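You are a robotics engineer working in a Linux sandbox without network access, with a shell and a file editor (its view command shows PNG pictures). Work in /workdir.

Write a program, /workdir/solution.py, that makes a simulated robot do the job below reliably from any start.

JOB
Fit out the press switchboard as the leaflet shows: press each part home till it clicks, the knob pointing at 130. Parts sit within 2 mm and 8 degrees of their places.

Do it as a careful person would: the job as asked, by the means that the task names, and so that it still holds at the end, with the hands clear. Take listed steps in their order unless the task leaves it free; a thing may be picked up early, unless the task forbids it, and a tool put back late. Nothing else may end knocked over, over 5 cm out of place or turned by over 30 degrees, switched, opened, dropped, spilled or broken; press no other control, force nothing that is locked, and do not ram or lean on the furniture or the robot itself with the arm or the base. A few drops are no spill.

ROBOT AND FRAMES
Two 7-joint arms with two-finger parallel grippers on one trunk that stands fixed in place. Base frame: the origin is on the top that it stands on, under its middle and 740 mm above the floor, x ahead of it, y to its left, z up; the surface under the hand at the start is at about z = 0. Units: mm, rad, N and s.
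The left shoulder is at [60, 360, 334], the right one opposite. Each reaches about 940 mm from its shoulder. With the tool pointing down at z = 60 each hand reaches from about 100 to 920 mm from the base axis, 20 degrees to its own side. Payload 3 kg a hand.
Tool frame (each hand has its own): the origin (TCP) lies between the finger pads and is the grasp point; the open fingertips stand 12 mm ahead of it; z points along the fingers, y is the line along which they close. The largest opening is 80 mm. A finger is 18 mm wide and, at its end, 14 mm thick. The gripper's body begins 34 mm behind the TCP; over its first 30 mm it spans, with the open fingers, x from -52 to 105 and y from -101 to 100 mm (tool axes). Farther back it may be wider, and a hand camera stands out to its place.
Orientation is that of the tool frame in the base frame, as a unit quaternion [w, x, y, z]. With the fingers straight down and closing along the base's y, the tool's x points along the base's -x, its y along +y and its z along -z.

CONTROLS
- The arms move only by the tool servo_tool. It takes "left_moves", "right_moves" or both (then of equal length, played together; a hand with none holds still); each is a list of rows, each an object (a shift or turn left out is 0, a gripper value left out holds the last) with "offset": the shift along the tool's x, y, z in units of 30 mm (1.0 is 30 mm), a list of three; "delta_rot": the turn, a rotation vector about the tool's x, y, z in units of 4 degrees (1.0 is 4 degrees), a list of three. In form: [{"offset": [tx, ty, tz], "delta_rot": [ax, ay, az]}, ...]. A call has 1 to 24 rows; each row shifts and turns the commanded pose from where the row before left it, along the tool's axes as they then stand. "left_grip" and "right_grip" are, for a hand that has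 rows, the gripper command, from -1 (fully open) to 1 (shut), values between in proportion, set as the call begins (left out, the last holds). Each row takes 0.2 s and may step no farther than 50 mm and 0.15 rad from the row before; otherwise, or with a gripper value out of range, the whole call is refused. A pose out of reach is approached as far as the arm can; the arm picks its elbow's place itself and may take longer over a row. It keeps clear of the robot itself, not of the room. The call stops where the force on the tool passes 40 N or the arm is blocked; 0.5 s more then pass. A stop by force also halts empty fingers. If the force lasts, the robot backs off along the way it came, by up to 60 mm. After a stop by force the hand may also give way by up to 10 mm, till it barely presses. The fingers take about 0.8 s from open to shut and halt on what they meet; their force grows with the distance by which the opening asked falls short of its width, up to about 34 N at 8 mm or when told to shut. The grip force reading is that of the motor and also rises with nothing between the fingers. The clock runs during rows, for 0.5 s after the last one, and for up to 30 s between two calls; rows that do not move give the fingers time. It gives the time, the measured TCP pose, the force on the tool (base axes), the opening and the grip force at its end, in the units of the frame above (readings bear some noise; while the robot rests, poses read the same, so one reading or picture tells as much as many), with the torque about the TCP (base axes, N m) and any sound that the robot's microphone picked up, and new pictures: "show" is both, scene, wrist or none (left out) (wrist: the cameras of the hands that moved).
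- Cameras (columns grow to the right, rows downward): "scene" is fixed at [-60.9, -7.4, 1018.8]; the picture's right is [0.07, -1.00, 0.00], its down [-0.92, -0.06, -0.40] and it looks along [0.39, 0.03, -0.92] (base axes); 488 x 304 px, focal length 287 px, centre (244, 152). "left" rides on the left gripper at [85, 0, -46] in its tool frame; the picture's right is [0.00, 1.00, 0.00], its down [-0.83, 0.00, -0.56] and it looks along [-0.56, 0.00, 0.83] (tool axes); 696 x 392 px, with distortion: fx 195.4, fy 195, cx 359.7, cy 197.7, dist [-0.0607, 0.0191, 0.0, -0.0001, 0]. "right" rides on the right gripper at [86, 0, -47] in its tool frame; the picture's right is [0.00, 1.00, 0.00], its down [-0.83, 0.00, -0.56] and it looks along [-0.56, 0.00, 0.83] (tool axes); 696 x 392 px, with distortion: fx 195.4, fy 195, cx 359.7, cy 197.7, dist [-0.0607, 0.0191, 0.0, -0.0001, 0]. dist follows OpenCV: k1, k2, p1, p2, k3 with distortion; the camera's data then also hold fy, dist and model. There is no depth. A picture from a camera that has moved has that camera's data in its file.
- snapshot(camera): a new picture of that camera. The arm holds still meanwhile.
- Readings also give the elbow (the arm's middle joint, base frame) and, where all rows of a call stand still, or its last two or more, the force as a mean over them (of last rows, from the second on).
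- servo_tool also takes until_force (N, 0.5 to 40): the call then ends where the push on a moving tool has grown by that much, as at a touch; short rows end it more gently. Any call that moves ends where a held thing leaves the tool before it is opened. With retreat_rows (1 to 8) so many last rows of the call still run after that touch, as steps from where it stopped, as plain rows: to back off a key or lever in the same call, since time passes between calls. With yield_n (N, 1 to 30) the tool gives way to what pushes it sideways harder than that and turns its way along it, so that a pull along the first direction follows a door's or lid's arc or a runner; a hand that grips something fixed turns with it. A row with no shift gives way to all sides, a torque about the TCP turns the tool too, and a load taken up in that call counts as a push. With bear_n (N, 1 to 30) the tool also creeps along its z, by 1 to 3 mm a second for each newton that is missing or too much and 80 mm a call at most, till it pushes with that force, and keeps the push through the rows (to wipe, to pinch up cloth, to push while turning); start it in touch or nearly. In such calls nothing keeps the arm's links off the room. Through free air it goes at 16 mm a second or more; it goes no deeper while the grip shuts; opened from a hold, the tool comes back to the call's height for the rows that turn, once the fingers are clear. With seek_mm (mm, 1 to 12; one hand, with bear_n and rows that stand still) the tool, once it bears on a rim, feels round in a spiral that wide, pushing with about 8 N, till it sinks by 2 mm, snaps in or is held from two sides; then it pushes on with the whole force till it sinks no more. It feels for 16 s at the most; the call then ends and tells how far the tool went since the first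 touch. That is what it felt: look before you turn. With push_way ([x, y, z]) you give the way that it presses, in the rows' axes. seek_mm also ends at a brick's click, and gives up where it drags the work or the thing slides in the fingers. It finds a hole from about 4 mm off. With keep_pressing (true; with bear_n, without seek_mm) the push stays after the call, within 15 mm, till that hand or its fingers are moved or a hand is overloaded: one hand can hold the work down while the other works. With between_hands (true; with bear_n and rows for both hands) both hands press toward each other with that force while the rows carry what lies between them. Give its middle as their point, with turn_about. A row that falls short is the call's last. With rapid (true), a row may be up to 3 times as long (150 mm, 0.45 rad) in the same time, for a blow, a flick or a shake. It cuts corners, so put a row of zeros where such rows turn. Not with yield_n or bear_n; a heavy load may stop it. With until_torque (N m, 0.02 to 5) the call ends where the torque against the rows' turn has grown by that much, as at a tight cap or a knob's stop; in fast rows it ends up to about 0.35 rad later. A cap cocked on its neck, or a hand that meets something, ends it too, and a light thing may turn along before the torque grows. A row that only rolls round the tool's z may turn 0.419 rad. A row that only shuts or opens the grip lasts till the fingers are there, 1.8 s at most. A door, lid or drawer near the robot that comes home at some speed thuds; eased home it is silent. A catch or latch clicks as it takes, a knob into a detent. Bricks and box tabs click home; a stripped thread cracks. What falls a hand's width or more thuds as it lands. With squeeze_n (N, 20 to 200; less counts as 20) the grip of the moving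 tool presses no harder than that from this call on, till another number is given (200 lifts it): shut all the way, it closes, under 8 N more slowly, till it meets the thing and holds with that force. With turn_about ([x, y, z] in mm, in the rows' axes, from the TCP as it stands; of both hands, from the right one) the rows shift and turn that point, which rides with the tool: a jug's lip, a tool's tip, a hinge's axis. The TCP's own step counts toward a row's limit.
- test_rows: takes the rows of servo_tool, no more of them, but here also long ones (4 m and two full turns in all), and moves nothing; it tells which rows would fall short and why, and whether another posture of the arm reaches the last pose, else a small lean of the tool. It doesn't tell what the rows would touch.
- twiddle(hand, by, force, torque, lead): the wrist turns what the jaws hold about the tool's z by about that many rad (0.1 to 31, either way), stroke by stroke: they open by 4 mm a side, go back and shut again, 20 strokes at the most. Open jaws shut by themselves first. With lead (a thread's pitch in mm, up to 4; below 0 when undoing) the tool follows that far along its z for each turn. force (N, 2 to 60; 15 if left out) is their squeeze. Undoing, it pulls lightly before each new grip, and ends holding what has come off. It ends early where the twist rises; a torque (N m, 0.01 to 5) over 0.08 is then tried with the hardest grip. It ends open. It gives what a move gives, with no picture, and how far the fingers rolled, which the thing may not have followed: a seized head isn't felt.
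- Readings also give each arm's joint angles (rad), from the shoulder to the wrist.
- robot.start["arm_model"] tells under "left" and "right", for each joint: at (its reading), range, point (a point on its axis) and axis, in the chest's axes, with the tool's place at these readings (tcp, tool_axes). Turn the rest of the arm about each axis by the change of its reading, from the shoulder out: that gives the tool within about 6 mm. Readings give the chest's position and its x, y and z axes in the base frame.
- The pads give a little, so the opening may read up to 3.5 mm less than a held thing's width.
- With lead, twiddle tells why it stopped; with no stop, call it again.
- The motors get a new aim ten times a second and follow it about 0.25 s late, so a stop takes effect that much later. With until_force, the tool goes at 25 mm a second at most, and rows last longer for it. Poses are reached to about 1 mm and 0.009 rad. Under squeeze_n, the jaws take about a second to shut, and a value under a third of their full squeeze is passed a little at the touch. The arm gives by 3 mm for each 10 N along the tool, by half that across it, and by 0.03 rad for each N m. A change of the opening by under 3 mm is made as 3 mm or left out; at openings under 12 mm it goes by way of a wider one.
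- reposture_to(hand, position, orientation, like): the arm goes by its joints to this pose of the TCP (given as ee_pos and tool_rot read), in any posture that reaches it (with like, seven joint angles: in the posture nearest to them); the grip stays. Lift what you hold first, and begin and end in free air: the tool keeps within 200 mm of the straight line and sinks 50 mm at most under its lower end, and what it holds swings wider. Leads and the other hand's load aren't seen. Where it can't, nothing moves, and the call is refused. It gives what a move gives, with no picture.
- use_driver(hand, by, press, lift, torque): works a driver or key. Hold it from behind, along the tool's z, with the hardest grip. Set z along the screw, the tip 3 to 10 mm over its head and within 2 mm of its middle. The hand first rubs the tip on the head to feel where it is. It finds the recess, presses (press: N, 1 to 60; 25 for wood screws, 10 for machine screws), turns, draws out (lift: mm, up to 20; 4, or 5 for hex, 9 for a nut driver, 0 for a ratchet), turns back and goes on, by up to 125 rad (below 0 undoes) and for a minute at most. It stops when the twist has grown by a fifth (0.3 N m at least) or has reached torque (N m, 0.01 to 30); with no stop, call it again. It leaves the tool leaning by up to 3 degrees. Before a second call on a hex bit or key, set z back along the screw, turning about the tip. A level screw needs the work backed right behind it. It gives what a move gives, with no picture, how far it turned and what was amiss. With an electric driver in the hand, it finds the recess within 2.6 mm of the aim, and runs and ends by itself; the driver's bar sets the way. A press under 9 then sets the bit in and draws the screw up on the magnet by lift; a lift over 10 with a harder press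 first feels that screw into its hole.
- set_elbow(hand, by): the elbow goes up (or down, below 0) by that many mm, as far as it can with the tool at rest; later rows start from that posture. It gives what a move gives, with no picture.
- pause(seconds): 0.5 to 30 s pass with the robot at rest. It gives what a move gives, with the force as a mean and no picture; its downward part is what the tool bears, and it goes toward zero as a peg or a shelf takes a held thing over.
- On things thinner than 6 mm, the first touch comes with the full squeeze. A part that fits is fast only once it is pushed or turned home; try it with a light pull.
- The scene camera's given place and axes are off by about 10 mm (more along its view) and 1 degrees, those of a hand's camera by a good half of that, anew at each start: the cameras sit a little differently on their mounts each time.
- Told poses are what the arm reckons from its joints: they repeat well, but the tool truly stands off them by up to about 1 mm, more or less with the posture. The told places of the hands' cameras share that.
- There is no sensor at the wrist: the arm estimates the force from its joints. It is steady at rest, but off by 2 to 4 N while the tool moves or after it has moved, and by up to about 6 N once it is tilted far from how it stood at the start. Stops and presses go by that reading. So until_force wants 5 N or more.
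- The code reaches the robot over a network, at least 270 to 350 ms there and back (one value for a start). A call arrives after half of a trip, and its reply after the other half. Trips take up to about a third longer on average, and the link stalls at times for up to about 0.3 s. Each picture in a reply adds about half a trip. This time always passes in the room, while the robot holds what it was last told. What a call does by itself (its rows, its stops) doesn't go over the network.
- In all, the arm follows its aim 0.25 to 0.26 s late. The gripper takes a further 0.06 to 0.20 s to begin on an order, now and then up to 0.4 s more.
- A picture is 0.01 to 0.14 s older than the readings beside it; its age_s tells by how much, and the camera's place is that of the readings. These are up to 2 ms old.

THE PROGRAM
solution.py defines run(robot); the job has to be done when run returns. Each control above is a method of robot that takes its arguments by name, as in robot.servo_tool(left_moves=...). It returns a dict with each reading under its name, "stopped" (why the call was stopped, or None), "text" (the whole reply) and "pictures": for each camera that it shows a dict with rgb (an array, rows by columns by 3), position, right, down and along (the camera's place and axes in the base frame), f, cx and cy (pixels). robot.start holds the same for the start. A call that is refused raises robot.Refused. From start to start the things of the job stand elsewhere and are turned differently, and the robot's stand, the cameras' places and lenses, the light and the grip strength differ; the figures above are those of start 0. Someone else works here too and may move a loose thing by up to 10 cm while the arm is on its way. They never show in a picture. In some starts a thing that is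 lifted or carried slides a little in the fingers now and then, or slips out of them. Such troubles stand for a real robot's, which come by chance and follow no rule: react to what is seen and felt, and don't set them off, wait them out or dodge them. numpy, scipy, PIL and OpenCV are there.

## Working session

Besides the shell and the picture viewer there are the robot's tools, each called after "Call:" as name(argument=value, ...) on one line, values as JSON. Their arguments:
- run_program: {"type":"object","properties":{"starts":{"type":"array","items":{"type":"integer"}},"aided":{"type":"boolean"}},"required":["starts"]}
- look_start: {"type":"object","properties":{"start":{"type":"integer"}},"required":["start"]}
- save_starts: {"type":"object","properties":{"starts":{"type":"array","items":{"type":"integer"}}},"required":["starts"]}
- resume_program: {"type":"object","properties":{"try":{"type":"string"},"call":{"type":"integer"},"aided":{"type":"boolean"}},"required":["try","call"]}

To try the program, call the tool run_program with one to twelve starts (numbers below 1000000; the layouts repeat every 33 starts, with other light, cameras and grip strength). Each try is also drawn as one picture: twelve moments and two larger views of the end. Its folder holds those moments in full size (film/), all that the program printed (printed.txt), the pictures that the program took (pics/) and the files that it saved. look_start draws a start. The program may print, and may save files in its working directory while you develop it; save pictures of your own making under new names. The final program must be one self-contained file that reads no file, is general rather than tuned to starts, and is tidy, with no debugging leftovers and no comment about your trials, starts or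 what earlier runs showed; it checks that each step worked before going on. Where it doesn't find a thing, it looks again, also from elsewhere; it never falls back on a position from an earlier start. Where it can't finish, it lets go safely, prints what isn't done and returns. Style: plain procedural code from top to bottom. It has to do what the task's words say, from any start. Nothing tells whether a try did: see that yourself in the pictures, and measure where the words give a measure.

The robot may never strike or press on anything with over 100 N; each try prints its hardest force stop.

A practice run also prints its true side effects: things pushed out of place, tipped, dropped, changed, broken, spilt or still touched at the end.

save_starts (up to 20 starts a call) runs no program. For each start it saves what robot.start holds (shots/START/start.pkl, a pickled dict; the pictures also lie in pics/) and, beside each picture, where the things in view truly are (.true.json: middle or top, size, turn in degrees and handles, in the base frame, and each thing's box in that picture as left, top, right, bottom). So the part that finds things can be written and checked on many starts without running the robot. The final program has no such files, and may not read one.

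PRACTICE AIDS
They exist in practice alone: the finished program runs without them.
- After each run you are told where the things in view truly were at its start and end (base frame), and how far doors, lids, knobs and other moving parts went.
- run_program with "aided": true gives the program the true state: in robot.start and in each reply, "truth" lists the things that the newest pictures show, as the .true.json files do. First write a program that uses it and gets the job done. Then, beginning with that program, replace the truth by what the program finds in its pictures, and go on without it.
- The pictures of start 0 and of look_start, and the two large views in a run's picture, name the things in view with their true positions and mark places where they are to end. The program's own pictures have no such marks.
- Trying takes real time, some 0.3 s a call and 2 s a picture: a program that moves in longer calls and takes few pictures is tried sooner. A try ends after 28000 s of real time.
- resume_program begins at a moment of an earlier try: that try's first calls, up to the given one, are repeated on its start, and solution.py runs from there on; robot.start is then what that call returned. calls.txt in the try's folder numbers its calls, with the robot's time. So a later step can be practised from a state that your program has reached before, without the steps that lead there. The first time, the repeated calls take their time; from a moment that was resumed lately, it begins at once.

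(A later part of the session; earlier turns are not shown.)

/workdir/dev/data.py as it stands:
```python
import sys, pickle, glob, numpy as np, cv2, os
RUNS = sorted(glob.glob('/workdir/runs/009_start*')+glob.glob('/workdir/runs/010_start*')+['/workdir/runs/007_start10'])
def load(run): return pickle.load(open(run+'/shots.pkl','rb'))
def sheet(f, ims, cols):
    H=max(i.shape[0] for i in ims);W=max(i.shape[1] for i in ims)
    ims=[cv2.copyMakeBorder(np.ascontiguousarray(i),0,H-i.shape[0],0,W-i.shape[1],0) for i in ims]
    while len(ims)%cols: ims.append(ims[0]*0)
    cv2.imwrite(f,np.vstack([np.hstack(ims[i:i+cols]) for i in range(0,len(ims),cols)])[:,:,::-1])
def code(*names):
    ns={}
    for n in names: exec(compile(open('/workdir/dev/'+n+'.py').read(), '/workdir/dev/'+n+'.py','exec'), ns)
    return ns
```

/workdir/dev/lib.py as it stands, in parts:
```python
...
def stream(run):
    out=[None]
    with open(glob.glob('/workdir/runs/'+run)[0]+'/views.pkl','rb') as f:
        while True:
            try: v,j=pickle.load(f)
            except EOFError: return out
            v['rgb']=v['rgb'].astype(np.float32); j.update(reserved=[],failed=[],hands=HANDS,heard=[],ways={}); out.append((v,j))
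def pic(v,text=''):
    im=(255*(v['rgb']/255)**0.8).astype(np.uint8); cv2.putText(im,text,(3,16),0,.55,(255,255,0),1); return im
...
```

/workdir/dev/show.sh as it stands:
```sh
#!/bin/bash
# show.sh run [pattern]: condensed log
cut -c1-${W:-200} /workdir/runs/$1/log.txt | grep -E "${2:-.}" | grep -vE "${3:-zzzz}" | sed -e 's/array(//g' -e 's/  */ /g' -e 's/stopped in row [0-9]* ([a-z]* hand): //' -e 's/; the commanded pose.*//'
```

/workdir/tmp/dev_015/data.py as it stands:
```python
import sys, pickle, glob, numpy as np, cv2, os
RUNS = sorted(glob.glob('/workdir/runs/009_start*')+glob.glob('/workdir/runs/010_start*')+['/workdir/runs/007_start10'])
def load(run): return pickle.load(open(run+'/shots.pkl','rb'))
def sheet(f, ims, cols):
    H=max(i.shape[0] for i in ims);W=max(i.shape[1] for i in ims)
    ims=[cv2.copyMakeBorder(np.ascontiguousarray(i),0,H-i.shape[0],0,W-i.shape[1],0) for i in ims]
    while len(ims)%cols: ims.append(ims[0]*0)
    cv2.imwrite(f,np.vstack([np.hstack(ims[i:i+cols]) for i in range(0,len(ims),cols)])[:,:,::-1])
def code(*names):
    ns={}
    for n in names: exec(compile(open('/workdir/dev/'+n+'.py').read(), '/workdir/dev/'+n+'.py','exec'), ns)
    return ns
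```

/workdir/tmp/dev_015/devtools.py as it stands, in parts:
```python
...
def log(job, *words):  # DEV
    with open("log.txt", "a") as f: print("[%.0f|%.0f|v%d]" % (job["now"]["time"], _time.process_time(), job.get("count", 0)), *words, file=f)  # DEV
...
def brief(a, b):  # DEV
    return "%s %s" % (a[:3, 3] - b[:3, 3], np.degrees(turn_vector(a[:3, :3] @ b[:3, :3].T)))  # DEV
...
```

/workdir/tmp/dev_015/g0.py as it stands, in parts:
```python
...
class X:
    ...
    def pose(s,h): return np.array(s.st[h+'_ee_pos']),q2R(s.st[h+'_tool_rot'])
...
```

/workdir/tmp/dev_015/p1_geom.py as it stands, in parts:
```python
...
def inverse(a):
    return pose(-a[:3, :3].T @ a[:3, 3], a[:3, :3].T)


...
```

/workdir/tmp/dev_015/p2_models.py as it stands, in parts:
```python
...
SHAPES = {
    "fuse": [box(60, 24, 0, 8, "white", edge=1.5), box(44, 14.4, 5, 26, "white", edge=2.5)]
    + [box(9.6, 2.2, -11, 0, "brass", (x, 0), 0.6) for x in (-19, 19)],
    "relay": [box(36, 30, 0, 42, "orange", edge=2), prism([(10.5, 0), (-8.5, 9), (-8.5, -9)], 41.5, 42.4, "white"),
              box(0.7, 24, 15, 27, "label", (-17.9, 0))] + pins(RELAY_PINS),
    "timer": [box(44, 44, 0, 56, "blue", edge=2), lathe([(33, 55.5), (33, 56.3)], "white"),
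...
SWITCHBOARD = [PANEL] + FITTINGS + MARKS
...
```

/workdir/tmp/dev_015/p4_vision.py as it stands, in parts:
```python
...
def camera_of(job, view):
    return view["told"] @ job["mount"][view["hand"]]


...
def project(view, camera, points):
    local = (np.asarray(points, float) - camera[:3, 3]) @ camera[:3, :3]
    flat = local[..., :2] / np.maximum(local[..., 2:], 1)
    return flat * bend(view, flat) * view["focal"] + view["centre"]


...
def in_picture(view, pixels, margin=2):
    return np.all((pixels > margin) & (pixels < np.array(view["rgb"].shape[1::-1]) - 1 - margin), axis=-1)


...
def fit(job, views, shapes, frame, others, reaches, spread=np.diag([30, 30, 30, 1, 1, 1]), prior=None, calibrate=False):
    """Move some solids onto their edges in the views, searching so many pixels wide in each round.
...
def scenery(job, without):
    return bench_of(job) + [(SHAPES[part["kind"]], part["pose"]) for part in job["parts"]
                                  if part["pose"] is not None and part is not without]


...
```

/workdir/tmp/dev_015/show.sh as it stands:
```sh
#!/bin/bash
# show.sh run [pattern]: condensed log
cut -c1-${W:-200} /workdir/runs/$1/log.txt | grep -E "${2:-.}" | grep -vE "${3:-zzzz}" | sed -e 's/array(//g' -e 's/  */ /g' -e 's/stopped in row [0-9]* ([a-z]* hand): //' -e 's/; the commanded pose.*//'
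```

Call:
run_program(starts=[0,3,9,11,12,13,14,15,18,19,20,21], aided=true)

```text
start 0: the program ran to its end; ended at 554 s after 281 calls; force stops 0; side effects: none; picture: runs/018_start0/film.png
truly, at the start (base frame, mm): fuse carrier middle [212.0, 181.0, 20.0], turned 131.0 degrees; fuse carrier middle [242.0, 266.0, 24.0], turned -20.0 degrees; heater relay middle [451.0, 354.0, 27.0], turned 76.0 degrees; press timer middle [425.0, 190.0, 49.0], turned -90.0 degrees; red pilot lamp middle [191.0, -266.0, 15.0], turned -10.0 degrees; green pilot lamp middle [312.0, -387.0, 23.0], turned -62.0 degrees; heat knob middle [244.0, -317.0, 22.0], turned -95.0 degrees; terminal cover middle [334.0, -232.0, 23.0], turned 59.0 degrees; switchboard leaflet middle [620.0, -235.0, 133.0], turned -91.0 degrees; blue work shorts middle [626.0, 319.0, 33.0], its own corners (two of the hem, then the upper outer ends) [[574.0, 328.0, 1.0], [579.0, 211.0, 1.0], [687.0, 197.0, 3.0], [714.0, 346.0, 3.0]], the middle of its top edge [642.0, 241.0, 1.0], 18% lying open; press switchboard middle [365.0, -20.0, 41.0], turned -90.0 degrees
truly, at the end (base frame, mm): fuse carrier middle [412.0, 67.0, 68.0], turned 90.0 degrees; fuse carrier middle [406.0, 42.0, 74.0], turned 90.0 degrees; heater relay middle [451.0, 354.0, 27.0], turned 76.0 degrees; press timer middle [145.0, 60.0, 34.0], turned -30.0 degrees; red pilot lamp middle [191.0, -266.0, 15.0], turned -10.0 degrees; green pilot lamp middle [312.0, -387.0, 23.0], turned -62.0 degrees; heat knob middle [244.0, -317.0, 22.0], turned -95.0 degrees; terminal cover middle [334.0, -232.0, 23.0], turned 59.0 degrees
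Not done: fuse, relay, timer, red lamp, green lamp, knob, cover

start 3: the program ran to its end; ended at 906 s after 427 calls; force stops 0; side effects: none; picture: runs/018_start3/film.png
truly, at the start (base frame, mm): fuse carrier middle [270.0, 416.0, 24.0], turned -119.0 degrees; fuse carrier middle [249.0, 276.0, 24.0], turned 162.0 degrees; heater relay middle [475.0, 403.0, 27.0], turned 100.0 degrees; press timer middle [402.0, 420.0, 34.0], turned 92.0 degrees; red pilot lamp middle [285.0, -288.0, 23.0], turned -28.0 degrees; green pilot lamp middle [230.0, -342.0, 11.0], turned -117.0 degrees; heat knob middle [311.0, -151.0, 22.0], turned 16.0 degrees; terminal cover middle [444.0, -133.0, 23.0], turned 136.0 degrees; switchboard leaflet middle [621.0, -82.0, 133.0], turned -90.0 degrees; blue work shorts middle [626.0, 420.0, 33.0], its own corners (two of the hem, then the upper outer ends) [[573.0, 428.0, 1.0], [578.0, 311.0, 1.0], [687.0, 297.0, 3.0], [714.0, 446.0, 3.0]], the middle of its top edge [642.0, 342.0, 1.0], 18% lying open; press switchboard middle [365.0, 80.0, 41.0], turned -90.0 degrees; electrical parts board middle [365.0, 80.0, 13.0], turned -90.0 degrees
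truly, at the end (base frame, mm): fuse carrier middle [405.0, 192.0, 74.0], turned 90.0 degrees; fuse carrier middle [405.0, 142.0, 74.0], turned 90.0 degrees; heater relay middle [410.0, 70.0, 82.0], turned -90.0 degrees; press timer middle [410.0, -12.0, 89.0], turned -90.0 degrees; red pilot lamp middle [317.0, 192.0, 70.0], turned -83.0 degrees; green pilot lamp middle [317.0, 142.0, 70.0], turned -104.0 degrees; heat knob middle [313.0, 70.0, 65.0], turned -89.0 degrees; terminal cover middle [313.0, -12.0, 63.0], turned -90.0 degrees
All parts have clicked home.

start 9: the program ran to its end; ended at 975 s after 469 calls; force stops 0; side effects: none; picture: runs/018_start9/film.png
truly, at the start (base frame, mm): fuse carrier middle [206.0, 117.0, 19.0], turned -128.0 degrees; fuse carrier middle [212.0, 249.0, 12.0], turned 180.0 degrees; heater relay middle [351.0, 454.0, 27.0], turned 108.0 degrees; press timer middle [425.0, 290.0, 49.0], turned -90.0 degrees; red pilot lamp middle [145.0, -199.0, 11.0], turned 143.0 degrees; green pilot lamp middle [309.0, -222.0, 23.0], turned -167.0 degrees; heat knob middle [253.0, -312.0, 16.0], turned 44.0 degrees; terminal cover middle [387.0, -157.0, 23.0], turned 27.0 degrees; switchboard leaflet middle [626.0, -122.0, 133.0], turned -90.0 degrees; blue work shorts middle [626.0, 419.0, 33.0], its own corners (two of the hem, then the upper outer ends) [[574.0, 428.0, 1.0], [579.0, 311.0, 1.0], [687.0, 297.0, 3.0], [714.0, 446.0, 3.0]], the middle of its top edge [642.0, 341.0, 1.0], 18% lying open; press switchboard middle [365.0, 80.0, 41.0], turned -90.0 degrees; electrical parts board middle [365.0, 80.0, 13.0], turned -90.0 degrees
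truly, at the end (base frame, mm): fuse carrier middle [405.0, 142.0, 74.0], turned 90.0 degrees; fuse carrier middle [405.0, 192.0, 74.0], turned 90.0 degrees; heater relay middle [410.0, 69.0, 82.0], turned -90.0 degrees; press timer middle [410.0, -12.0, 89.0], turned -90.0 degrees; red pilot lamp middle [317.0, 192.0, 70.0], turned 146.0 degrees; green pilot lamp middle [317.0, 142.0, 70.0], turned -142.0 degrees; heat knob middle [313.0, 70.0, 65.0], turned -90.0 degrees; terminal cover middle [313.0, -12.0, 63.0], turned 90.0 degrees
All parts have clicked home.

start 11: the program ran to its end; ended at 1028 s after 474 calls; force stops 0; side effects: none; picture: runs/018_start11/film.png
truly, at the start (base frame, mm): fuse carrier middle [207.0, 287.0, 19.0], turned -131.0 degrees; fuse carrier middle [209.0, 394.0, 20.0], turned 140.0 degrees; heater relay middle [284.0, 245.0, 27.0], turned -178.0 degrees; press timer middle [409.0, 452.0, 34.0], turned 77.0 degrees; red pilot lamp middle [238.0, -343.0, 11.0], turned -29.0 degrees; green pilot lamp middle [275.0, -260.0, 23.0], turned 156.0 degrees; heat knob middle [299.0, -335.0, 10.0], turned -88.0 degrees; terminal cover middle [361.0, -148.0, 23.0], turned -166.0 degrees; switchboard leaflet middle [613.0, -143.0, 133.0], turned -90.0 degrees; blue work shorts middle [626.0, 419.0, 33.0], its own corners (two of the hem, then the upper outer ends) [[574.0, 428.0, 1.0], [579.0, 311.0, 1.0], [687.0, 297.0, 3.0], [714.0, 446.0, 3.0]], the middle of its top edge [642.0, 341.0, 1.0], 18% lying open; press switchboard middle [365.0, 80.0, 41.0], turned -90.0 degrees; electrical parts board middle [365.0, 80.0, 13.0], turned -90.0 degrees
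truly, at the end (base frame, mm): fuse carrier middle [405.0, 142.0, 74.0], turned 90.0 degrees; fuse carrier middle [404.0, 192.0, 74.0], turned 90.0 degrees; heater relay middle [410.0, 70.0, 82.0], turned -90.0 degrees; press timer middle [410.0, -14.0, 90.0], turned -90.0 degrees; red pilot lamp middle [317.0, 192.0, 70.0], turned 29.0 degrees; green pilot lamp middle [317.0, 142.0, 70.0], turned -128.0 degrees; heat knob middle [313.0, 70.0, 65.0], turned -92.0 degrees; terminal cover middle [313.0, -12.0, 63.0], turned -90.0 degrees
All parts have clicked home.

start 12: the program ran to its end; ended at 921 s after 453 calls; force stops 0; side effects: none; picture: runs/018_start12/film.png
truly, at the start (base frame, mm): fuse carrier middle [428.0, 453.0, 24.0], turned 115.0 degrees; fuse carrier middle [201.0, -23.0, 19.0], turned -170.0 degrees; heater relay middle [235.0, 187.0, 27.0], turned -174.0 degrees; press timer middle [335.0, 457.0, 34.0], turned 98.0 degrees; red pilot lamp middle [185.0, -246.0, 11.0], turned 173.0 degrees; green pilot lamp middle [248.0, -220.0, 23.0], turned -16.0 degrees; heat knob middle [264.0, -310.0, 17.0], turned -72.0 degrees; terminal cover middle [425.0, -105.0, 23.0], turned -73.0 degrees; switchboard leaflet middle [626.0, -173.0, 133.0], turned -90.0 degrees; blue work shorts middle [626.0, 419.0, 33.0], its own corners (two of the hem, then the upper outer ends) [[574.0, 428.0, 1.0], [579.0, 311.0, 1.0], [687.0, 297.0, 3.0], [714.0, 446.0, 3.0]], the middle of its top edge [642.0, 341.0, 1.0], 18% lying open; press switchboard middle [365.0, 80.0, 41.0], turned -90.0 degrees; electrical parts board middle [365.0, 80.0, 13.0], turned -90.0 degrees
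truly, at the end (base frame, mm): fuse carrier middle [405.0, 142.0, 74.0], turned 90.0 degrees; fuse carrier middle [404.0, 192.0, 74.0], turned 90.0 degrees; heater relay middle [410.0, 70.0, 82.0], turned -90.0 degrees; press timer middle [410.0, -12.0, 89.0], turned -90.0 degrees; red pilot lamp middle [317.0, 192.0, 70.0], turned -92.0 degrees; green pilot lamp middle [317.0, 142.0, 70.0], turned 142.0 degrees; heat knob middle [313.0, 70.0, 65.0], turned -90.0 degrees; terminal cover middle [313.0, -12.0, 63.0], turned 90.0 degrees
All parts have clicked home.

start 13: the program ran to its end; ended at 833 s after 413 calls; force stops 0; side effects: none; picture: runs/018_start13/film.png
truly, at the start (base frame, mm): fuse carrier middle [372.0, 268.0, 24.0], turned -103.0 degrees; fuse carrier middle [209.0, -20.0, 12.0], turned -174.0 degrees; heater relay middle [234.0, 162.0, 27.0], turned 159.0 degrees; press timer middle [412.0, 346.0, 34.0], turned 73.0 degrees; red pilot lamp middle [292.0, -191.0, 23.0], turned -21.0 degrees; green pilot lamp middle [241.0, -358.0, 23.0], turned 23.0 degrees; heat knob middle [262.0, -270.0, 22.0], turned 171.0 degrees; terminal cover middle [349.0, -276.0, 23.0], turned -76.0 degrees; switchboard leaflet middle [621.0, -198.0, 133.0], turned -93.0 degrees; blue work shorts middle [626.0, 319.0, 33.0], its own corners (two of the hem, then the upper outer ends) [[574.0, 328.0, 1.0], [579.0, 211.0, 1.0], [687.0, 197.0, 3.0], [714.0, 346.0, 3.0]], the middle of its top edge [642.0, 241.0, 1.0], 18% lying open; press switchboard middle [365.0, -20.0, 41.0], turned -90.0 degrees; electrical parts board middle [365.0, -20.0, 13.0], turned -90.0 degrees
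truly, at the end (base frame, mm): fuse carrier middle [405.0, 92.0, 74.0], turned 90.0 degrees; fuse carrier middle [405.0, 42.0, 74.0], turned 90.0 degrees; heater relay middle [410.0, -30.0, 82.0], turned -90.0 degrees; press timer middle [410.0, -112.0, 89.0], turned -90.0 degrees; red pilot lamp middle [317.0, 92.0, 70.0], turned -155.0 degrees; green pilot lamp middle [317.0, 42.0, 70.0], turned 69.0 degrees; heat knob middle [313.0, -30.0, 65.0], turned -90.0 degrees; terminal cover middle [313.0, -112.0, 63.0], turned -90.0 degrees
All parts have clicked home.

start 14: the program ran to its end; ended at 835 s after 409 calls; force stops 0; side effects: none; picture: runs/018_start14/film.png
truly, at the start (base frame, mm): fuse carrier middle [212.0, 230.0, 12.0], turned -180.0 degrees; fuse carrier middle [384.0, 251.0, 24.0], turned 80.0 degrees; heater relay middle [239.0, 364.0, 27.0], turned -163.0 degrees; press timer middle [467.0, 322.0, 34.0], turned 85.0 degrees; red pilot lamp middle [231.0, -203.0, 23.0], turned 112.0 degrees; heat knob middle [239.0, -276.0, 22.0], turned 14.0 degrees; terminal cover middle [354.0, -141.0, 23.0], turned -144.0 degrees; switchboard leaflet middle [619.0, -144.0, 133.0], turned -89.0 degrees; blue work shorts middle [626.0, 420.0, 33.0], its own corners (two of the hem, then the upper outer ends) [[573.0, 428.0, 1.0], [578.0, 311.0, 1.0], [687.0, 297.0, 3.0], [714.0, 446.0, 3.0]], the middle of its top edge [642.0, 342.0, 1.0], 18% lying open; press switchboard middle [365.0, 80.0, 41.0], turned -90.0 degrees; electrical parts board middle [365.0, 80.0, 13.0], turned -90.0 degrees
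truly, at the end (base frame, mm): fuse carrier middle [405.0, 192.0, 74.0], turned 90.0 degrees; fuse carrier middle [405.0, 142.0, 74.0], turned 90.0 degrees; heater relay middle [410.0, 70.0, 82.0], turned -90.0 degrees; press timer middle [410.0, -13.0, 89.0], turned -90.0 degrees; red pilot lamp middle [317.0, 192.0, 70.0], turned 99.0 degrees; green pilot lamp middle [317.0, 142.0, 70.0], turned 19.0 degrees; heat knob middle [313.0, 70.0, 65.0], turned -91.0 degrees; terminal cover middle [313.0, -12.0, 63.0], turned -90.0 degrees
All parts have clicked home.

start 15: the program ran to its end; ended at 852 s after 397 calls; force stops 1, the hardest at 45 N; side effects: none; picture: runs/018_start15/film.png
truly, at the start (base frame, mm): fuse carrier middle [417.0, -105.0, 24.0], turned -146.0 degrees; fuse carrier middle [403.0, 1.0, 24.0], turned 2.0 degrees; heater relay middle [291.0, -41.0, 27.0], turned 67.0 degrees; press timer middle [156.0, -256.0, 30.0], turned 173.0 degrees; red pilot lamp middle [232.0, -740.0, 23.0], turned 174.0 degrees; green pilot lamp middle [116.0, -569.0, 11.0], turned -45.0 degrees; heat knob middle [203.0, -591.0, 22.0], turned 75.0 degrees; terminal cover middle [398.0, -615.0, 23.0], turned -90.0 degrees; blue work shorts middle [576.0, -31.0, 33.0], its own corners (two of the hem, then the upper outer ends) [[524.0, -22.0, 1.0], [529.0, -139.0, 1.0], [637.0, -153.0, 3.0], [664.0, -4.0, 3.0]], the middle of its top edge [592.0, -109.0, 1.0], 18% lying open
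truly, at the end (base frame, mm): fuse carrier middle [355.0, -258.0, 74.0], turned 90.0 degrees; fuse carrier middle [355.0, -308.0, 74.0], turned 90.0 degrees; heater relay middle [360.0, -379.0, 82.0], turned -90.0 degrees; press timer middle [360.0, -462.0, 89.0], turned -90.0 degrees; red pilot lamp middle [267.0, -258.0, 70.0], turned 92.0 degrees; green pilot lamp middle [267.0, -308.0, 70.0], turned -140.0 degrees; heat knob middle [263.0, -380.0, 65.0], turned -91.0 degrees; terminal cover middle [263.0, -462.0, 63.0], turned -91.0 degrees; wooden stacking cup middle [260.0, 640.0, 17.0], turned -90.0 degrees
All parts have clicked home.

start 18: the program ran to its end; ended at 378 s after 187 calls; force stops 1, the hardest at 40 N; side effects: none; picture: runs/018_start18/film.png
truly, at the start (base frame, mm): fuse carrier middle [356.0, 270.0, 24.0], turned -53.0 degrees; fuse carrier middle [209.0, 67.0, 19.0], turned -124.0 degrees; heater relay middle [234.0, 170.0, 27.0], turned 165.0 degrees; press timer middle [313.0, 410.0, 34.0], turned 134.0 degrees; red pilot lamp middle [302.0, -342.0, 11.0], turned -151.0 degrees; green pilot lamp middle [307.0, -257.0, 23.0], turned 144.0 degrees; heat knob middle [253.0, -288.0, 22.0], turned -161.0 degrees; terminal cover middle [456.0, -98.0, 23.0], turned 160.0 degrees; switchboard leaflet middle [619.0, -120.0, 133.0], turned -90.0 degrees; blue work shorts middle [626.0, 420.0, 33.0], its own corners (two of the hem, then the upper outer ends) [[573.0, 428.0, 1.0], [578.0, 311.0, 1.0], [687.0, 297.0, 3.0], [714.0, 446.0, 3.0]], the middle of its top edge [642.0, 342.0, 1.0], 18% lying open; press switchboard middle [365.0, 80.0, 41.0], turned -90.0 degrees; electrical parts board middle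 [365.0, 80.0, 13.0], turned -90.0 degrees
truly, at the end (base frame, mm): fuse carrier middle [367.0, 272.0, 24.0], turned -58.0 degrees; fuse carrier middle [404.0, 142.0, 74.0], turned 90.0 degrees; heater relay middle [234.0, 170.0, 27.0], turned 165.0 degrees; press timer middle [313.0, 410.0, 34.0], turned 105.0 degrees; red pilot lamp middle [302.0, -342.0, 11.0], turned -151.0 degrees; green pilot lamp middle [307.0, -257.0, 23.0], turned 144.0 degrees; heat knob middle [253.0, -288.0, 22.0], turned -161.0 degrees; terminal cover middle [456.0, -98.0, 23.0], turned 160.0 degrees
Not done: fuse, relay, timer, red lamp, green lamp, knob, cover

start 19: the program ran to its end; ended at 986 s after 461 calls; force stops 0; side effects: none; picture: runs/018_start19/film.png
truly, at the start (base frame, mm): fuse carrier middle [203.0, 261.0, 19.0], turned 167.0 degrees; fuse carrier middle [438.0, 415.0, 24.0], turned 73.0 degrees; heater relay middle [401.0, 482.0, 21.0], turned 90.0 degrees; press timer middle [312.0, 441.0, 34.0], turned 80.0 degrees; red pilot lamp middle [275.0, -312.0, 14.0], turned 38.0 degrees; green pilot lamp middle [230.0, -152.0, 23.0], turned -98.0 degrees; heat knob middle [237.0, -289.0, 22.0], turned -64.0 degrees; terminal cover middle [377.0, -124.0, 23.0], turned 6.0 degrees; switchboard leaflet middle [617.0, -145.0, 133.0], turned -89.0 degrees; blue work shorts middle [626.0, 420.0, 33.0], its own corners (two of the hem, then the upper outer ends) [[573.0, 428.0, 1.0], [578.0, 311.0, 1.0], [687.0, 297.0, 3.0], [714.0, 446.0, 3.0]], the middle of its top edge [642.0, 342.0, 1.0], 18% lying open; press switchboard middle [365.0, 80.0, 41.0], turned -90.0 degrees; electrical parts board middle [365.0, 80.0, 13.0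], turned -90.0 degrees
truly, at the end (base frame, mm): fuse carrier middle [405.0, 142.0, 74.0], turned -90.0 degrees; fuse carrier middle [405.0, 192.0, 74.0], turned 90.0 degrees; heater relay middle [410.0, 70.0, 82.0], turned -90.0 degrees; press timer middle [410.0, -12.0, 89.0], turned -90.0 degrees; red pilot lamp middle [317.0, 192.0, 70.0], turned 53.0 degrees; green pilot lamp middle [317.0, 142.0, 70.0], turned -159.0 degrees; heat knob middle [313.0, 70.0, 65.0], turned -89.0 degrees; terminal cover middle [313.0, -12.0, 63.0], turned -90.0 degrees
All parts have clicked home.

start 20: the program ran to its end; ended at 910 s after 437 calls; force stops 0; side effects: none; picture: runs/018_start20/film.png
truly, at the start (base frame, mm): fuse carrier middle [248.0, -149.0, 24.0], turned 72.0 degrees; fuse carrier middle [165.0, -499.0, 12.0], turned -178.0 degrees; heater relay middle [313.0, -98.0, 27.0], turned -50.0 degrees; press timer middle [472.0, -198.0, 34.0], turned 5.0 degrees; red pilot lamp middle [276.0, -598.0, 23.0], turned -28.0 degrees; green pilot lamp middle [254.0, -734.0, 23.0], turned -172.0 degrees; heat knob middle [240.0, -782.0, 22.0], turned 102.0 degrees; terminal cover middle [418.0, -629.0, 23.0], turned 47.0 degrees; blue work shorts middle [626.0, -80.0, 33.0], its own corners (two of the hem, then the upper outer ends) [[574.0, -72.0, 1.0], [579.0, -189.0, 1.0], [687.0, -203.0, 3.0], [714.0, -54.0, 3.0]], the middle of its top edge [642.0, -158.0, 1.0], 18% lying open
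truly, at the end (base frame, mm): fuse carrier middle [405.0, -308.0, 74.0], turned 90.0 degrees; fuse carrier middle [406.0, -358.0, 74.0], turned -90.0 degrees; heater relay middle [410.0, -430.0, 82.0], turned -90.0 degrees; press timer middle [410.0, -512.0, 89.0], turned -90.0 degrees; red pilot lamp middle [317.0, -308.0, 70.0], turned 66.0 degrees; green pilot lamp middle [317.0, -358.0, 70.0], turned 91.0 degrees; heat knob middle [313.0, -430.0, 65.0], turned -90.0 degrees; terminal cover middle [313.0, -512.0, 63.0], turned 90.0 degrees; wooden stacking cup middle [310.0, 590.0, 17.0], turned -90.0 degrees
All parts have clicked home.

start 21: the program ran to its end; ended at 985 s after 498 calls; force stops 0; side effects: none; picture: runs/018_start21/film.png
truly, at the start (base frame, mm): fuse carrier middle [244.0, -83.0, 24.0], turned -145.0 degrees; fuse carrier middle [471.0, -41.0, 24.0], turned -179.0 degrees; heater relay middle [208.0, -151.0, 23.0], turned 180.0 degrees; press timer middle [346.0, -27.0, 34.0], turned 121.0 degrees; red pilot lamp middle [230.0, -778.0, 15.0], turned 66.0 degrees; green pilot lamp middle [264.0, -578.0, 23.0], turned 11.0 degrees; heat knob middle [184.0, -717.0, 10.0], turned -84.0 degrees; terminal cover middle [335.0, -602.0, 23.0], turned -53.0 degrees; switchboard leaflet middle [620.0, -582.0, 133.0], turned -93.0 degrees; press switchboard middle [365.0, -370.0, 41.0], turned -90.0 degrees; electrical parts board middle [365.0, -370.0, 13.0], turned -90.0 degrees; blue work shorts middle [626.0, -30.0, 33.0], its own corners (two of the hem, then the upper outer ends) [[574.0, -22.0, 1.0], [579.0, -139.0, 1.0], [687.0, -153.0, 3.0], [714.0, -4.0, 3.0]], the middle of its top edge [642.0,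 -108.0, 1.0], 18% lying open
truly, at the end (base frame, mm): fuse carrier middle [406.0, -308.0, 74.0], turned 90.0 degrees; fuse carrier middle [406.0, -258.0, 74.0], turned 90.0 degrees; heater relay middle [410.0, -380.0, 82.0], turned -90.0 degrees; press timer middle [410.0, -462.0, 89.0], turned -90.0 degrees; red pilot lamp middle [317.0, -258.0, 70.0], turned 146.0 degrees; green pilot lamp middle [317.0, -308.0, 70.0], turned 51.0 degrees; heat knob middle [313.0, -380.0, 65.0], turned -88.0 degrees; terminal cover middle [313.0, -462.0, 63.0], turned -90.0 degrees; wooden stacking cup middle [310.0, 640.0, 17.0], turned -90.0 degrees
All parts have clicked home.
```

```bash
cd /workdir; W=230 dev/show.sh 018_start0 . "still|board|sightings" | tail -32; echo ======; W=230 dev/show.sh 018_start18 . "still|board|sightings" | tail -24
```

```text
[206|23|v38] gripped 43.3 44.0 [2.5, 1.6, -0.9]
[207|23|v38] lifted [-0.7 -0.4 13.4] [-0. -0.1 -0. ] None [2.1, 0.7, -1.6]
[209|24|v38] carry True [[279.0, 240.0, 172.0], [297.0, 218.0, 172.0], [317.0, 192.0, 172.0], [337.0, 164.0, 172.0], [359.0, 131.0, 172.0], [381.0, 94.0, 172.0], [405.0, 51.0, 137.0]]
[221|24|v39] in hand 0.44 0.44 [0.3 0.6 0.3] [ 0.1 0.3 -0.1] 
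[225|24|v39] at lead [-0. -0.2 0.7] [0.2 0.2 0.1] None
[229|24|v39] pushed [ 0.5 -0.3 1. ] [-1.5 -0.2 0.3] ['snap'] it sank and bears again, or is held from two sides
[232|27|v39] plans fuse ['left w60 cost 21.5 b45>c36 az-30 lay [ 0. 340. 38.] [-0. -0. 1.] THEN none']
[232|41|v39] clearing timer right w44 cost 1.6 b1>b0 az-180 lay [-220. 80. 11.] [-0. -0. -1.] THEN right w44 cost 0.6 c8>c8 az1
[268|41|v40] at pick [-0.6 0. -0.2] [-0.1 -0. 0. ] None [0.7, 1.0, 1.7]
[271|41|v40] gripped 43.7 44.0 [0.2, 0.6, 0.9]
[272|41|v40] lifted [ 0.6 0. 14. ] [-0.1 -0. 0. ] None [0.3, 0.0, -3.1]
[274|41|v40] carry True [[338.0, 161.0, 158.0], [263.0, 130.0, 158.0], [199.0, 95.0, 158.0], [145.0, 59.0, 127.0]]
[285|41|v40] laid [ 0. 0.2 -0.4] [-0.1 -0.1 -0.3] None
[296|42|v43] measured timer right 0.57 ([-220.3, 79.8, 33.3]), [-0., 0., -1.]), [451, 346, 346, 323, 152, 136, 112, 104])
[296|45|v43] plans fuse ['right w60 cost 7.8 b31>b22 az-120 lay [-64. 334. 25.] [-0. -1. 0.3] THEN left w44 cost 4.4 b50>c56 az90']
[314|45|v44] at pick [-0. 0.4 -0. ] [ 0.1 -0.2 -0. ] None [0.1, 0.5, 0.1]
[316|45|v44] gripped 59.3 60.0 [0.0, 0.4, 0.1]
[318|45|v44] lifted [-0.4 -0.1 14.1] [ 0.1 -0.2 -0. ] None [0.7, -0.2, -4.4]
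[320|46|v44] carry False [[331.0, 215.0, 161.0], [304.0, 317.0, 121.0]]
[328|46|v44] laid [-0. 0.2 0.8] [-0.1 -0.3 -0.2] the force on the tool changed by as much as was asked
[351|47|v47] measured fuse right 0.63 ([-60. , 340.5, 23.6]), [ 0. , -1. , 0.3]), [312])
[351|47|v47] plans fuse ['left w44 cost 4.3 b54>c52 az90']
[369|48|v48] at pick [ 0.2 -0. -0.3] [-0.1 0.1 -0.4] None [4.7, -1.3, -0.3]
[372|48|v48] gripped 43.3 44.0 [4.3, -2.0, -0.6]
[373|48|v48] lifted [ 0.1 -0. 13.7] [-0.1 0. 0.2] None [4.7, -2.5, -1.4]
[375|48|v48] carry True [[360.0, 307.0, 170.0], [403.0, 272.0, 170.0], [436.0, 231.0, 170.0], [453.0, 190.0, 170.0], [452.0, 152.0, 170.0], [434.0, 122.0, 170.0], [405.0, 101.0, 135.0]]
[387|48|v49] in hand 0.05 0.25 [-8.1 -0. -0.2] [ 0. 2.2 -0. ] 
[390|48|v49] at lead [ 0.1 -0.3 -0.1] [0.3 0. 0.2] None
[401|48|v49] pushed [ 1.8 -2.9 -7.4] [0.1 0.1 0.3] [] the held thing left the tool
[401|48|v49] gave up fuse 0.0 False [406.7 98.2 83.1] [] the held thing left the tool
[430|51|v56] measured fuse right 0.07 ([-266.2, -286.2, 66.7]), [ 0.7, -0.7, -0.1]), [-182])
[550|60|v84] plans fuse []
======
[199|17|v37] measured cover left 0.55 ([ 90.4, -178.5, 23.1]), [ 0., -0., -1.]), [201])
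[199|23|v37] plans fuse ['right w60 cost 8.0 c15>c14 az-0 lay [-247. 40. 13.] [-0. -1. 0.3] THEN left w44 cost 5.8 b42>c64 az90', 'right w60 cost 9.3 b2>b2 az180 lay [-247. 40. 13.] [-0. -1. 0.3] THEN left w44 cost 5
[228|24|v38] at pick [0.1 0.1 0.2] [ 0. -0. 0.3] None [0.7, 1.7, -1.0]
[230|24|v38] gripped 59.4 60.0 [0.8, 1.7, -1.0]
[231|24|v38] lifted [ 0.1 -0.4 13.9] [ 0. -0. 0.1] None [0.5, 1.3, -0.4]
[233|24|v38] carry True [[190.0, 80.0, 127.0], [170.0, 94.0, 127.0], [149.0, 108.0, 127.0], [126.0, 120.0, 106.0]]
[244|24|v38] laid [0.3 0.3 0.5] [0.2 0.1 0.1] None
[262|25|v41] measured fuse right 0.55 ([-240.9, 40.8, 9.5]), [-0. , -1. , 0.3]), [181])
[262|28|v41] plans fuse ['left w44 cost 5.7 b41>c64 az90', 'left w60 cost 10.1 b2>b2 az180 lay [-227. -200. 13.] [-0. -1. 0.3] THEN left w44 cost 6.1 b42>c64 az90']
[282|28|v42] at pick [ 0.7 -0.2 -0. ] [-0.2 -0.1 0.1] the force on the tool passed its limit at 40 N (the readings are from after the stop)
[285|28|v42] gripped 43.2 44.0 [0.7, 0.4, -2.9]
[287|28|v42] lifted [-0.1 0.4 14. ] [ 0.2 0. -0. ] None [0.8, 0.3, -4.4]
[288|28|v42] carry True [[186.0, 88.0, 171.0], [236.0, 63.0, 171.0], [287.0, 51.0, 171.0], [334.0, 56.0, 171.0], [371.0, 77.0, 171.0], [394.0, 112.0, 171.0], [404.0, 154.0, 136.0]]
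[301|28|v43] in hand 0.40 0.41 [ 1.4 0.2 -0.2] [-0.1 1. 0.1] 
[304|28|v43] at lead [-0.1 -0.5 -0.3] [-0. 0.1 0.1] None
[310|28|v43] pushed [-0.7 -1.5 2.1] [-1.1 0.1 -0.4] ['snap'] it sank and bears again, or is held from two sides
[314|30|v43] plans fuse ['left w60 cost 9.9 b2>b2 az180 lay [-227. -200. 13.] [-0. -1. 0.3] THEN left w44 cost 5.6 c26>b80 az90']
[322|32|v43] refused left [-1.64, 0.74, 1.59, 2.62, -0.42, 0.77, -2.83] [-1.75, 0.86, 1.64, 2.93, -1.34, 0.86, -2.94] it found no way there; nothing moved
[334|32|v44] at pick [-0.2 -0.4 -0.8] [ 0. 0. -0.1] None [-0.7, -0.2, 0.1]
[337|32|v44] gripped 59.4 60.0 [-0.9, 0.0, 0.4]
[338|32|v44] lifted [-0.1 0. 13.6] [ 0. 0. -0.2] None [-0.6, -0.6, -1.3]
[358|33|v46] refused left [-1.13, 0.4, 1.24, 2.42, -0.56, 1.22, -2.81] [-1.52, 0.83, 1.86, 2.86, -1.22, 1.32, -3.18] it found no way there; nothing moved
[369|34|v47] measured fuse left 0.58 ([ 3.2, 191.9, 23.1]), [ 0. , -1. , 0.3]), [269])
[369|35|v47] plans fuse ['none']
```

```bash
cd /workdir; for s in 11 14; do W=420 dev/show.sh 018_start$s . "still|sightings|carry" | grep -A9 "plans timer" | tail -11; echo; done; grep -h refused runs/018_*/log.txt | sed -e 's/.*\]//' | sed -e 's/[0-9]\+/N/g' | sort | uniq -c; grep -h "carry" runs/018_*/log.txt | awk '{print $3}' | sort | uniq -c; grep -c SLID runs/018_*/log.txt | tr '\n' ' '
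```

```text
[583|72|v59] plans timer ['left w44 cost 3.5 c38>b52 az-90']
[605|72|v60] at pick [ 0.2 -0. -0.1] [ 0.1 -0.3 -0.1] None [-3.3, 3.2, 2.2]
[606|72|v60] gripped 43.8 44.0 [-3.2, 3.2, 2.1]
[608|72|v60] lifted [ 0.2 0.3 13.7] [ 0.1 -0.2 -0.2] None [-3.2, 4.1, -0.2]
[623|72|v61] in hand 0.61 0.63 [-1.4 0.2 -1.4] [-0.1 0.3 0. ] 
[623|72|v61] board 0.57 [-0.4 -0.1 -0. ] [ 0. -0. 0.1]
[627|72|v61] at lead [ 0.3 -0.3 -0.5] [-0.1 -0.1 0.2] None
[636|72|v61] pushed [-1.4 -0.3 0.4] [ 1.2 -0.9 -0.3] [] it sank and bears again, or is held from two sides
[652|72|v61] pressed [1.4 1.2 0.4] [ 0.2 -0.2 0.2] ['snap'] None
[654|77|v61] plans red lamp ['left w29 cost 9.9 c15>c15 az81 lay [ 43. -341. 23.] [1. 0.1 0.1] THEN left w21 cost 4.6 b42>c52 az-138']

[558|48|v54] plans timer ['left w44 cost 5.3 b34>c56 az-90']
[576|48|v55] at pick [-0.1 -0.2 -0.1] [ 0. 0.1 -0. ] None [-0.9, 0.7, -0.3]
[577|48|v55] gripped 43.8 44.0 [-1.0, 0.6, -0.2]
[579|48|v55] lifted [-0.4 0.3 14.2] [-0.1 0. -0. ] None [-1.1, -1.3, -2.0]
[592|48|v56] in hand 0.29 0.45 [-1.4 0.9 -0.6] [ 0.1 -0.2 -0. ] SLID
[592|48|v56] board 0.51 [ 0.4 -0.8 0.2] [-0.1 -0.1 -0. ]
[596|48|v56] at lead [ 0.9 -0.2 0.2] [0.1 0.1 0.3] None
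[599|48|v56] pushed [-0.6 -1.1 0.9] [ 1.8 0. -0.1] ['snap'] it sank and bears again, or is held from two sides
[602|56|v56] plans red lamp ['left w21 cost 6.4 b6>b6 az178 lay [-204. -180. 11.] [ 1. -0. 0.1] THEN right w21 cost 5.3 b38>c56 az-146']
[626|56|v57] at pick [ 0.1 0.2 -0.5] [ 0. -0. 0.1] None [-1.4, -0.8, -0.8]

     34  it found no way there; nothing moved
      8 False
    124 True
runs/018_start0/log.txt:0 runs/018_start11/log.txt:1 runs/018_start12/log.txt:1 runs/018_start13/log.txt:1 runs/018_start14/log.txt:1 runs/018_start15/log.txt:1 runs/018_start18/log.txt:0 runs/018_start19/log.txt:0 runs/018_start20/log.txt:2 runs/018_start21/log.txt:2 runs/018_start3/log.txt:1 runs/018_start9/log.txt:2 
```

```bash
cd /workdir; python - <<'EOF'
import glob,re
rows=[]
for f in sorted(glob.glob('runs/018_*/log.txt')):
    L=open(f).read().splitlines(); kind=None
    for i,l in enumerate(L):
        m=re.search(r'plans (.*?) \[',l)
        if m: kind=m.group(1)
        if 'in hand' in l:
            p=next((x for x in L[i:i+14] if 'pushed' in x),'')
            a=l.split('in hand')[1].split()
            rows.append((float(a[0]),f[9:16],l.split(']')[0].split('|')[-1],kind,' '.join(' '.join(a[1:]).split()),' '.join(p.split('pushed')[-1].split())[:70]))
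rows.sort()
for r in rows:
    if r[0]<0.3 or 'SLID' in r[4] or 'snap' not in r[5]: print(*r)
print(len(rows))
EOF
```

```text
0.05 start0/ v49 fuse 0.25 [-8.1 -0. -0.2] [ 0. 2.2 -0. ] [ 1.8 -2.9 -7.4] [0.1 0.1 0.3] [] stopped in row 10 (left hand): the h
0.1 start3/ v74 cover 0.59 [-2.2 0.6 -0.8] [-0.1 -1.9 0. ] SLID [-0.1 0.4 0.1] [-0.1 -2. 0.3] ['snap'] stopped in row 10 (left hand): 
0.14 start9/ v61 fuse 0.46 [-0.5 -0.2 -1.3] [ 0. 0.4 -0. ] SLID [-0.1 2.5 1.1] [-1.5 -0.1 0.3] ['snap'] stopped in row 10 (left hand):
0.16 start19 v62 fuse 0.21 [-1.7 0.5 0.3] [0. 0.3 0. ] [-0.4 -0.5 -0.1] [-1.4 -0.4 0.1] ['snap'] stopped in row 10 (left hand
0.18 start13 v50 fuse 0.26 [-2.7 0.3 0.1] [-0. -0. 0.] [-0.2 0.2 0.4] [-1.6 0.1 -0.2] ['snap'] stopped in row 10 (left hand):
0.19 start15 v49 fuse 0.24 [-1.5 -0.3 0.2] [-0. -0. 0.] [ 0.1 0.9 -1.9] [-1.6 -0.2 -0.1] ['snap'] stopped in row 10 (right han
0.19 start21 v63 red lamp 0.38 [-2.1 0.3 -0.6] [ 0. -0.8 -0. ] SLID [ 0.4 -0.4 2. ] [-0.5 0.4 0.9] ['snap'] stopped in row 10 (right hand)
0.2 start15 v65 green lamp 0.30 [-2.9 -0.4 -0.3] [ 0. 0.1 -0. ] [ 0.5 1.6 -0.3] [-0.3 -0.1 -0. ] [] stopped in row 10 (right hand): it
0.21 start20 v59 red lamp 0.42 [-4.5 -0.1 2.3] [-0. 0.1 -0. ] SLID [-3.2 0.3 1.8] [-0.3 -0.6 -0.1] [] stopped in row 10 (right hand): it 
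0.21 start21 v43 fuse 0.38 [-1.6 0.5 -0.9] [ 0.1 0.1 -0. ] SLID [-0.1 1.4 0.7] [-2.4 -0. 0.1] ['snap'] stopped in row 10 (right hand):
0.22 start11 v79 knob 0.45 [-1.8 0.2 4.3] [ 0. -1. -0.] SLID [ 1.3 -0.4 -0.4] [ 0.9 1. -0. ] ['snap'] stopped in row 10 (right hand
0.22 start9/ v77 green lamp 0.54 [3.1 0. 0.8] [ 0. -0.1 0. ] SLID [2.6 0.5 1.9] [ 0.6 -1.6 0.1] ['snap'] stopped in row 10 (right hand):
0.23 start13 v56 relay 0.55 [-2.3 0.1 -0.5] [-0.1 0.1 0. ] SLID [-0.1 0.6 0.2] [ 0.2 -0.5 -0. ] ['snap'] stopped in row 10 (right hand
0.25 start12 v68 knob 0.27 [-2.1 0.4 0.7] [-0. -0.1 -0. ] [-5.2 -2.8 2.7] [-0.8 -0.1 -0.5] [] stopped in row 10 (right hand): it
0.25 start20 v49 fuse 0.25 [-0.7 -0.2 0.6] [ 0. 0.1 -0. ] [ 0.4 2.4 -1.8] [-1.8 0.2 -0.2] ['snap'] stopped in row 10 (right hand
0.25 start21 v57 timer 0.33 [-3.8 0.5 -0. ] [-0. -2.4 -0. ] [-0.9 -1.2 -1.2] [0.3 0.1 0.1] ['snap'] stopped in row 10 (right hand)
0.29 start14 v56 timer 0.45 [-1.4 0.9 -0.6] [ 0.1 -0.2 -0. ] SLID [-0.6 -1.1 0.9] [ 1.8 0. -0.1] ['snap'] stopped in row 10 (left hand):
0.31 start20 v64 red lamp 0.47 [-2.8 0.3 3.2] [0. 0.8 0. ] SLID [ 0.2 -3.8 -3.5] [-1.4 -0.3 0.1] ['snap'] stopped in row 10 (left hand
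0.35 start12 v66 green lamp 0.52 [-2.9 -0.5 2.8] [-0. 0.7 -0. ] SLID [-1.1 0.1 -3.3] [-0.1 -2.6 1.1] ['snap'] stopped in row 10 (right hand
0.48 start15 v51 relay 0.59 [-1.5 -1.1 2.1] [-0.2 3. -0. ] SLID [-0.6 2. -2.5] [ 0.6 -0.2 0. ] ['snap'] stopped in row 10 (right hand)
0.61 start11 v61 timer 0.63 [-1.4 0.2 -1.4] [-0.1 0.3 0. ] [-1.4 -0.3 0.4] [ 1.2 -0.9 -0.3] [] stopped in row 10 (left hand): it 
85
```

```bash
cd /workdir; export OMP_NUM_THREADS=1 OPENBLAS_NUM_THREADS=1; cat > tmp/a.py <<'EOF'
import sys; sys.path.insert(0,'/workdir/dev')
from lib import *
S=stream('018_start0')
ims=[pic(S[k][0],str(k)) for k in (48,49,50,51)]
cv2.imwrite('/workdir/tmp/a.png',np.vstack([np.hstack(ims[:2]),np.hstack(ims[2:])])[...,::-1])
S=stream('018_start11')
for k in range(62,len(S)):
    v,j=S[k]; t=[p for p in j['parts'] if p['kind']=='timer'][0]
    d=np.linalg.norm(v['told'][:3,3]-t['pose'][:3,3])
    if d<230 and in_picture(v,project(v,camera_of(j,v),t['pose'][:3,3][None]),30)[0]:
        b,s,_=fit(j,[v],SWITCHBOARD,j['board'],scenery(j,None)[1:],(3,2,2),np.diag([0.7,0.7,0.4,0.001,0.001,0.003]))
        at,sh,_=fit(j,[v],SHAPES['timer'],t['pose'],scenery(j,t),(4,3,2,2),np.diag([1,1,1,.05,.05,.05]))
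        print(k,round(d),'%.2f %.2f'%(s,sh),brief(inverse(b)@at,pose((45,-92,66))))
EOF
python tmp/a.py
```

```text
83 205 0.45 0.32 [-0.8  -0.05 -0.13] [3.12 2.86 0.55]
```

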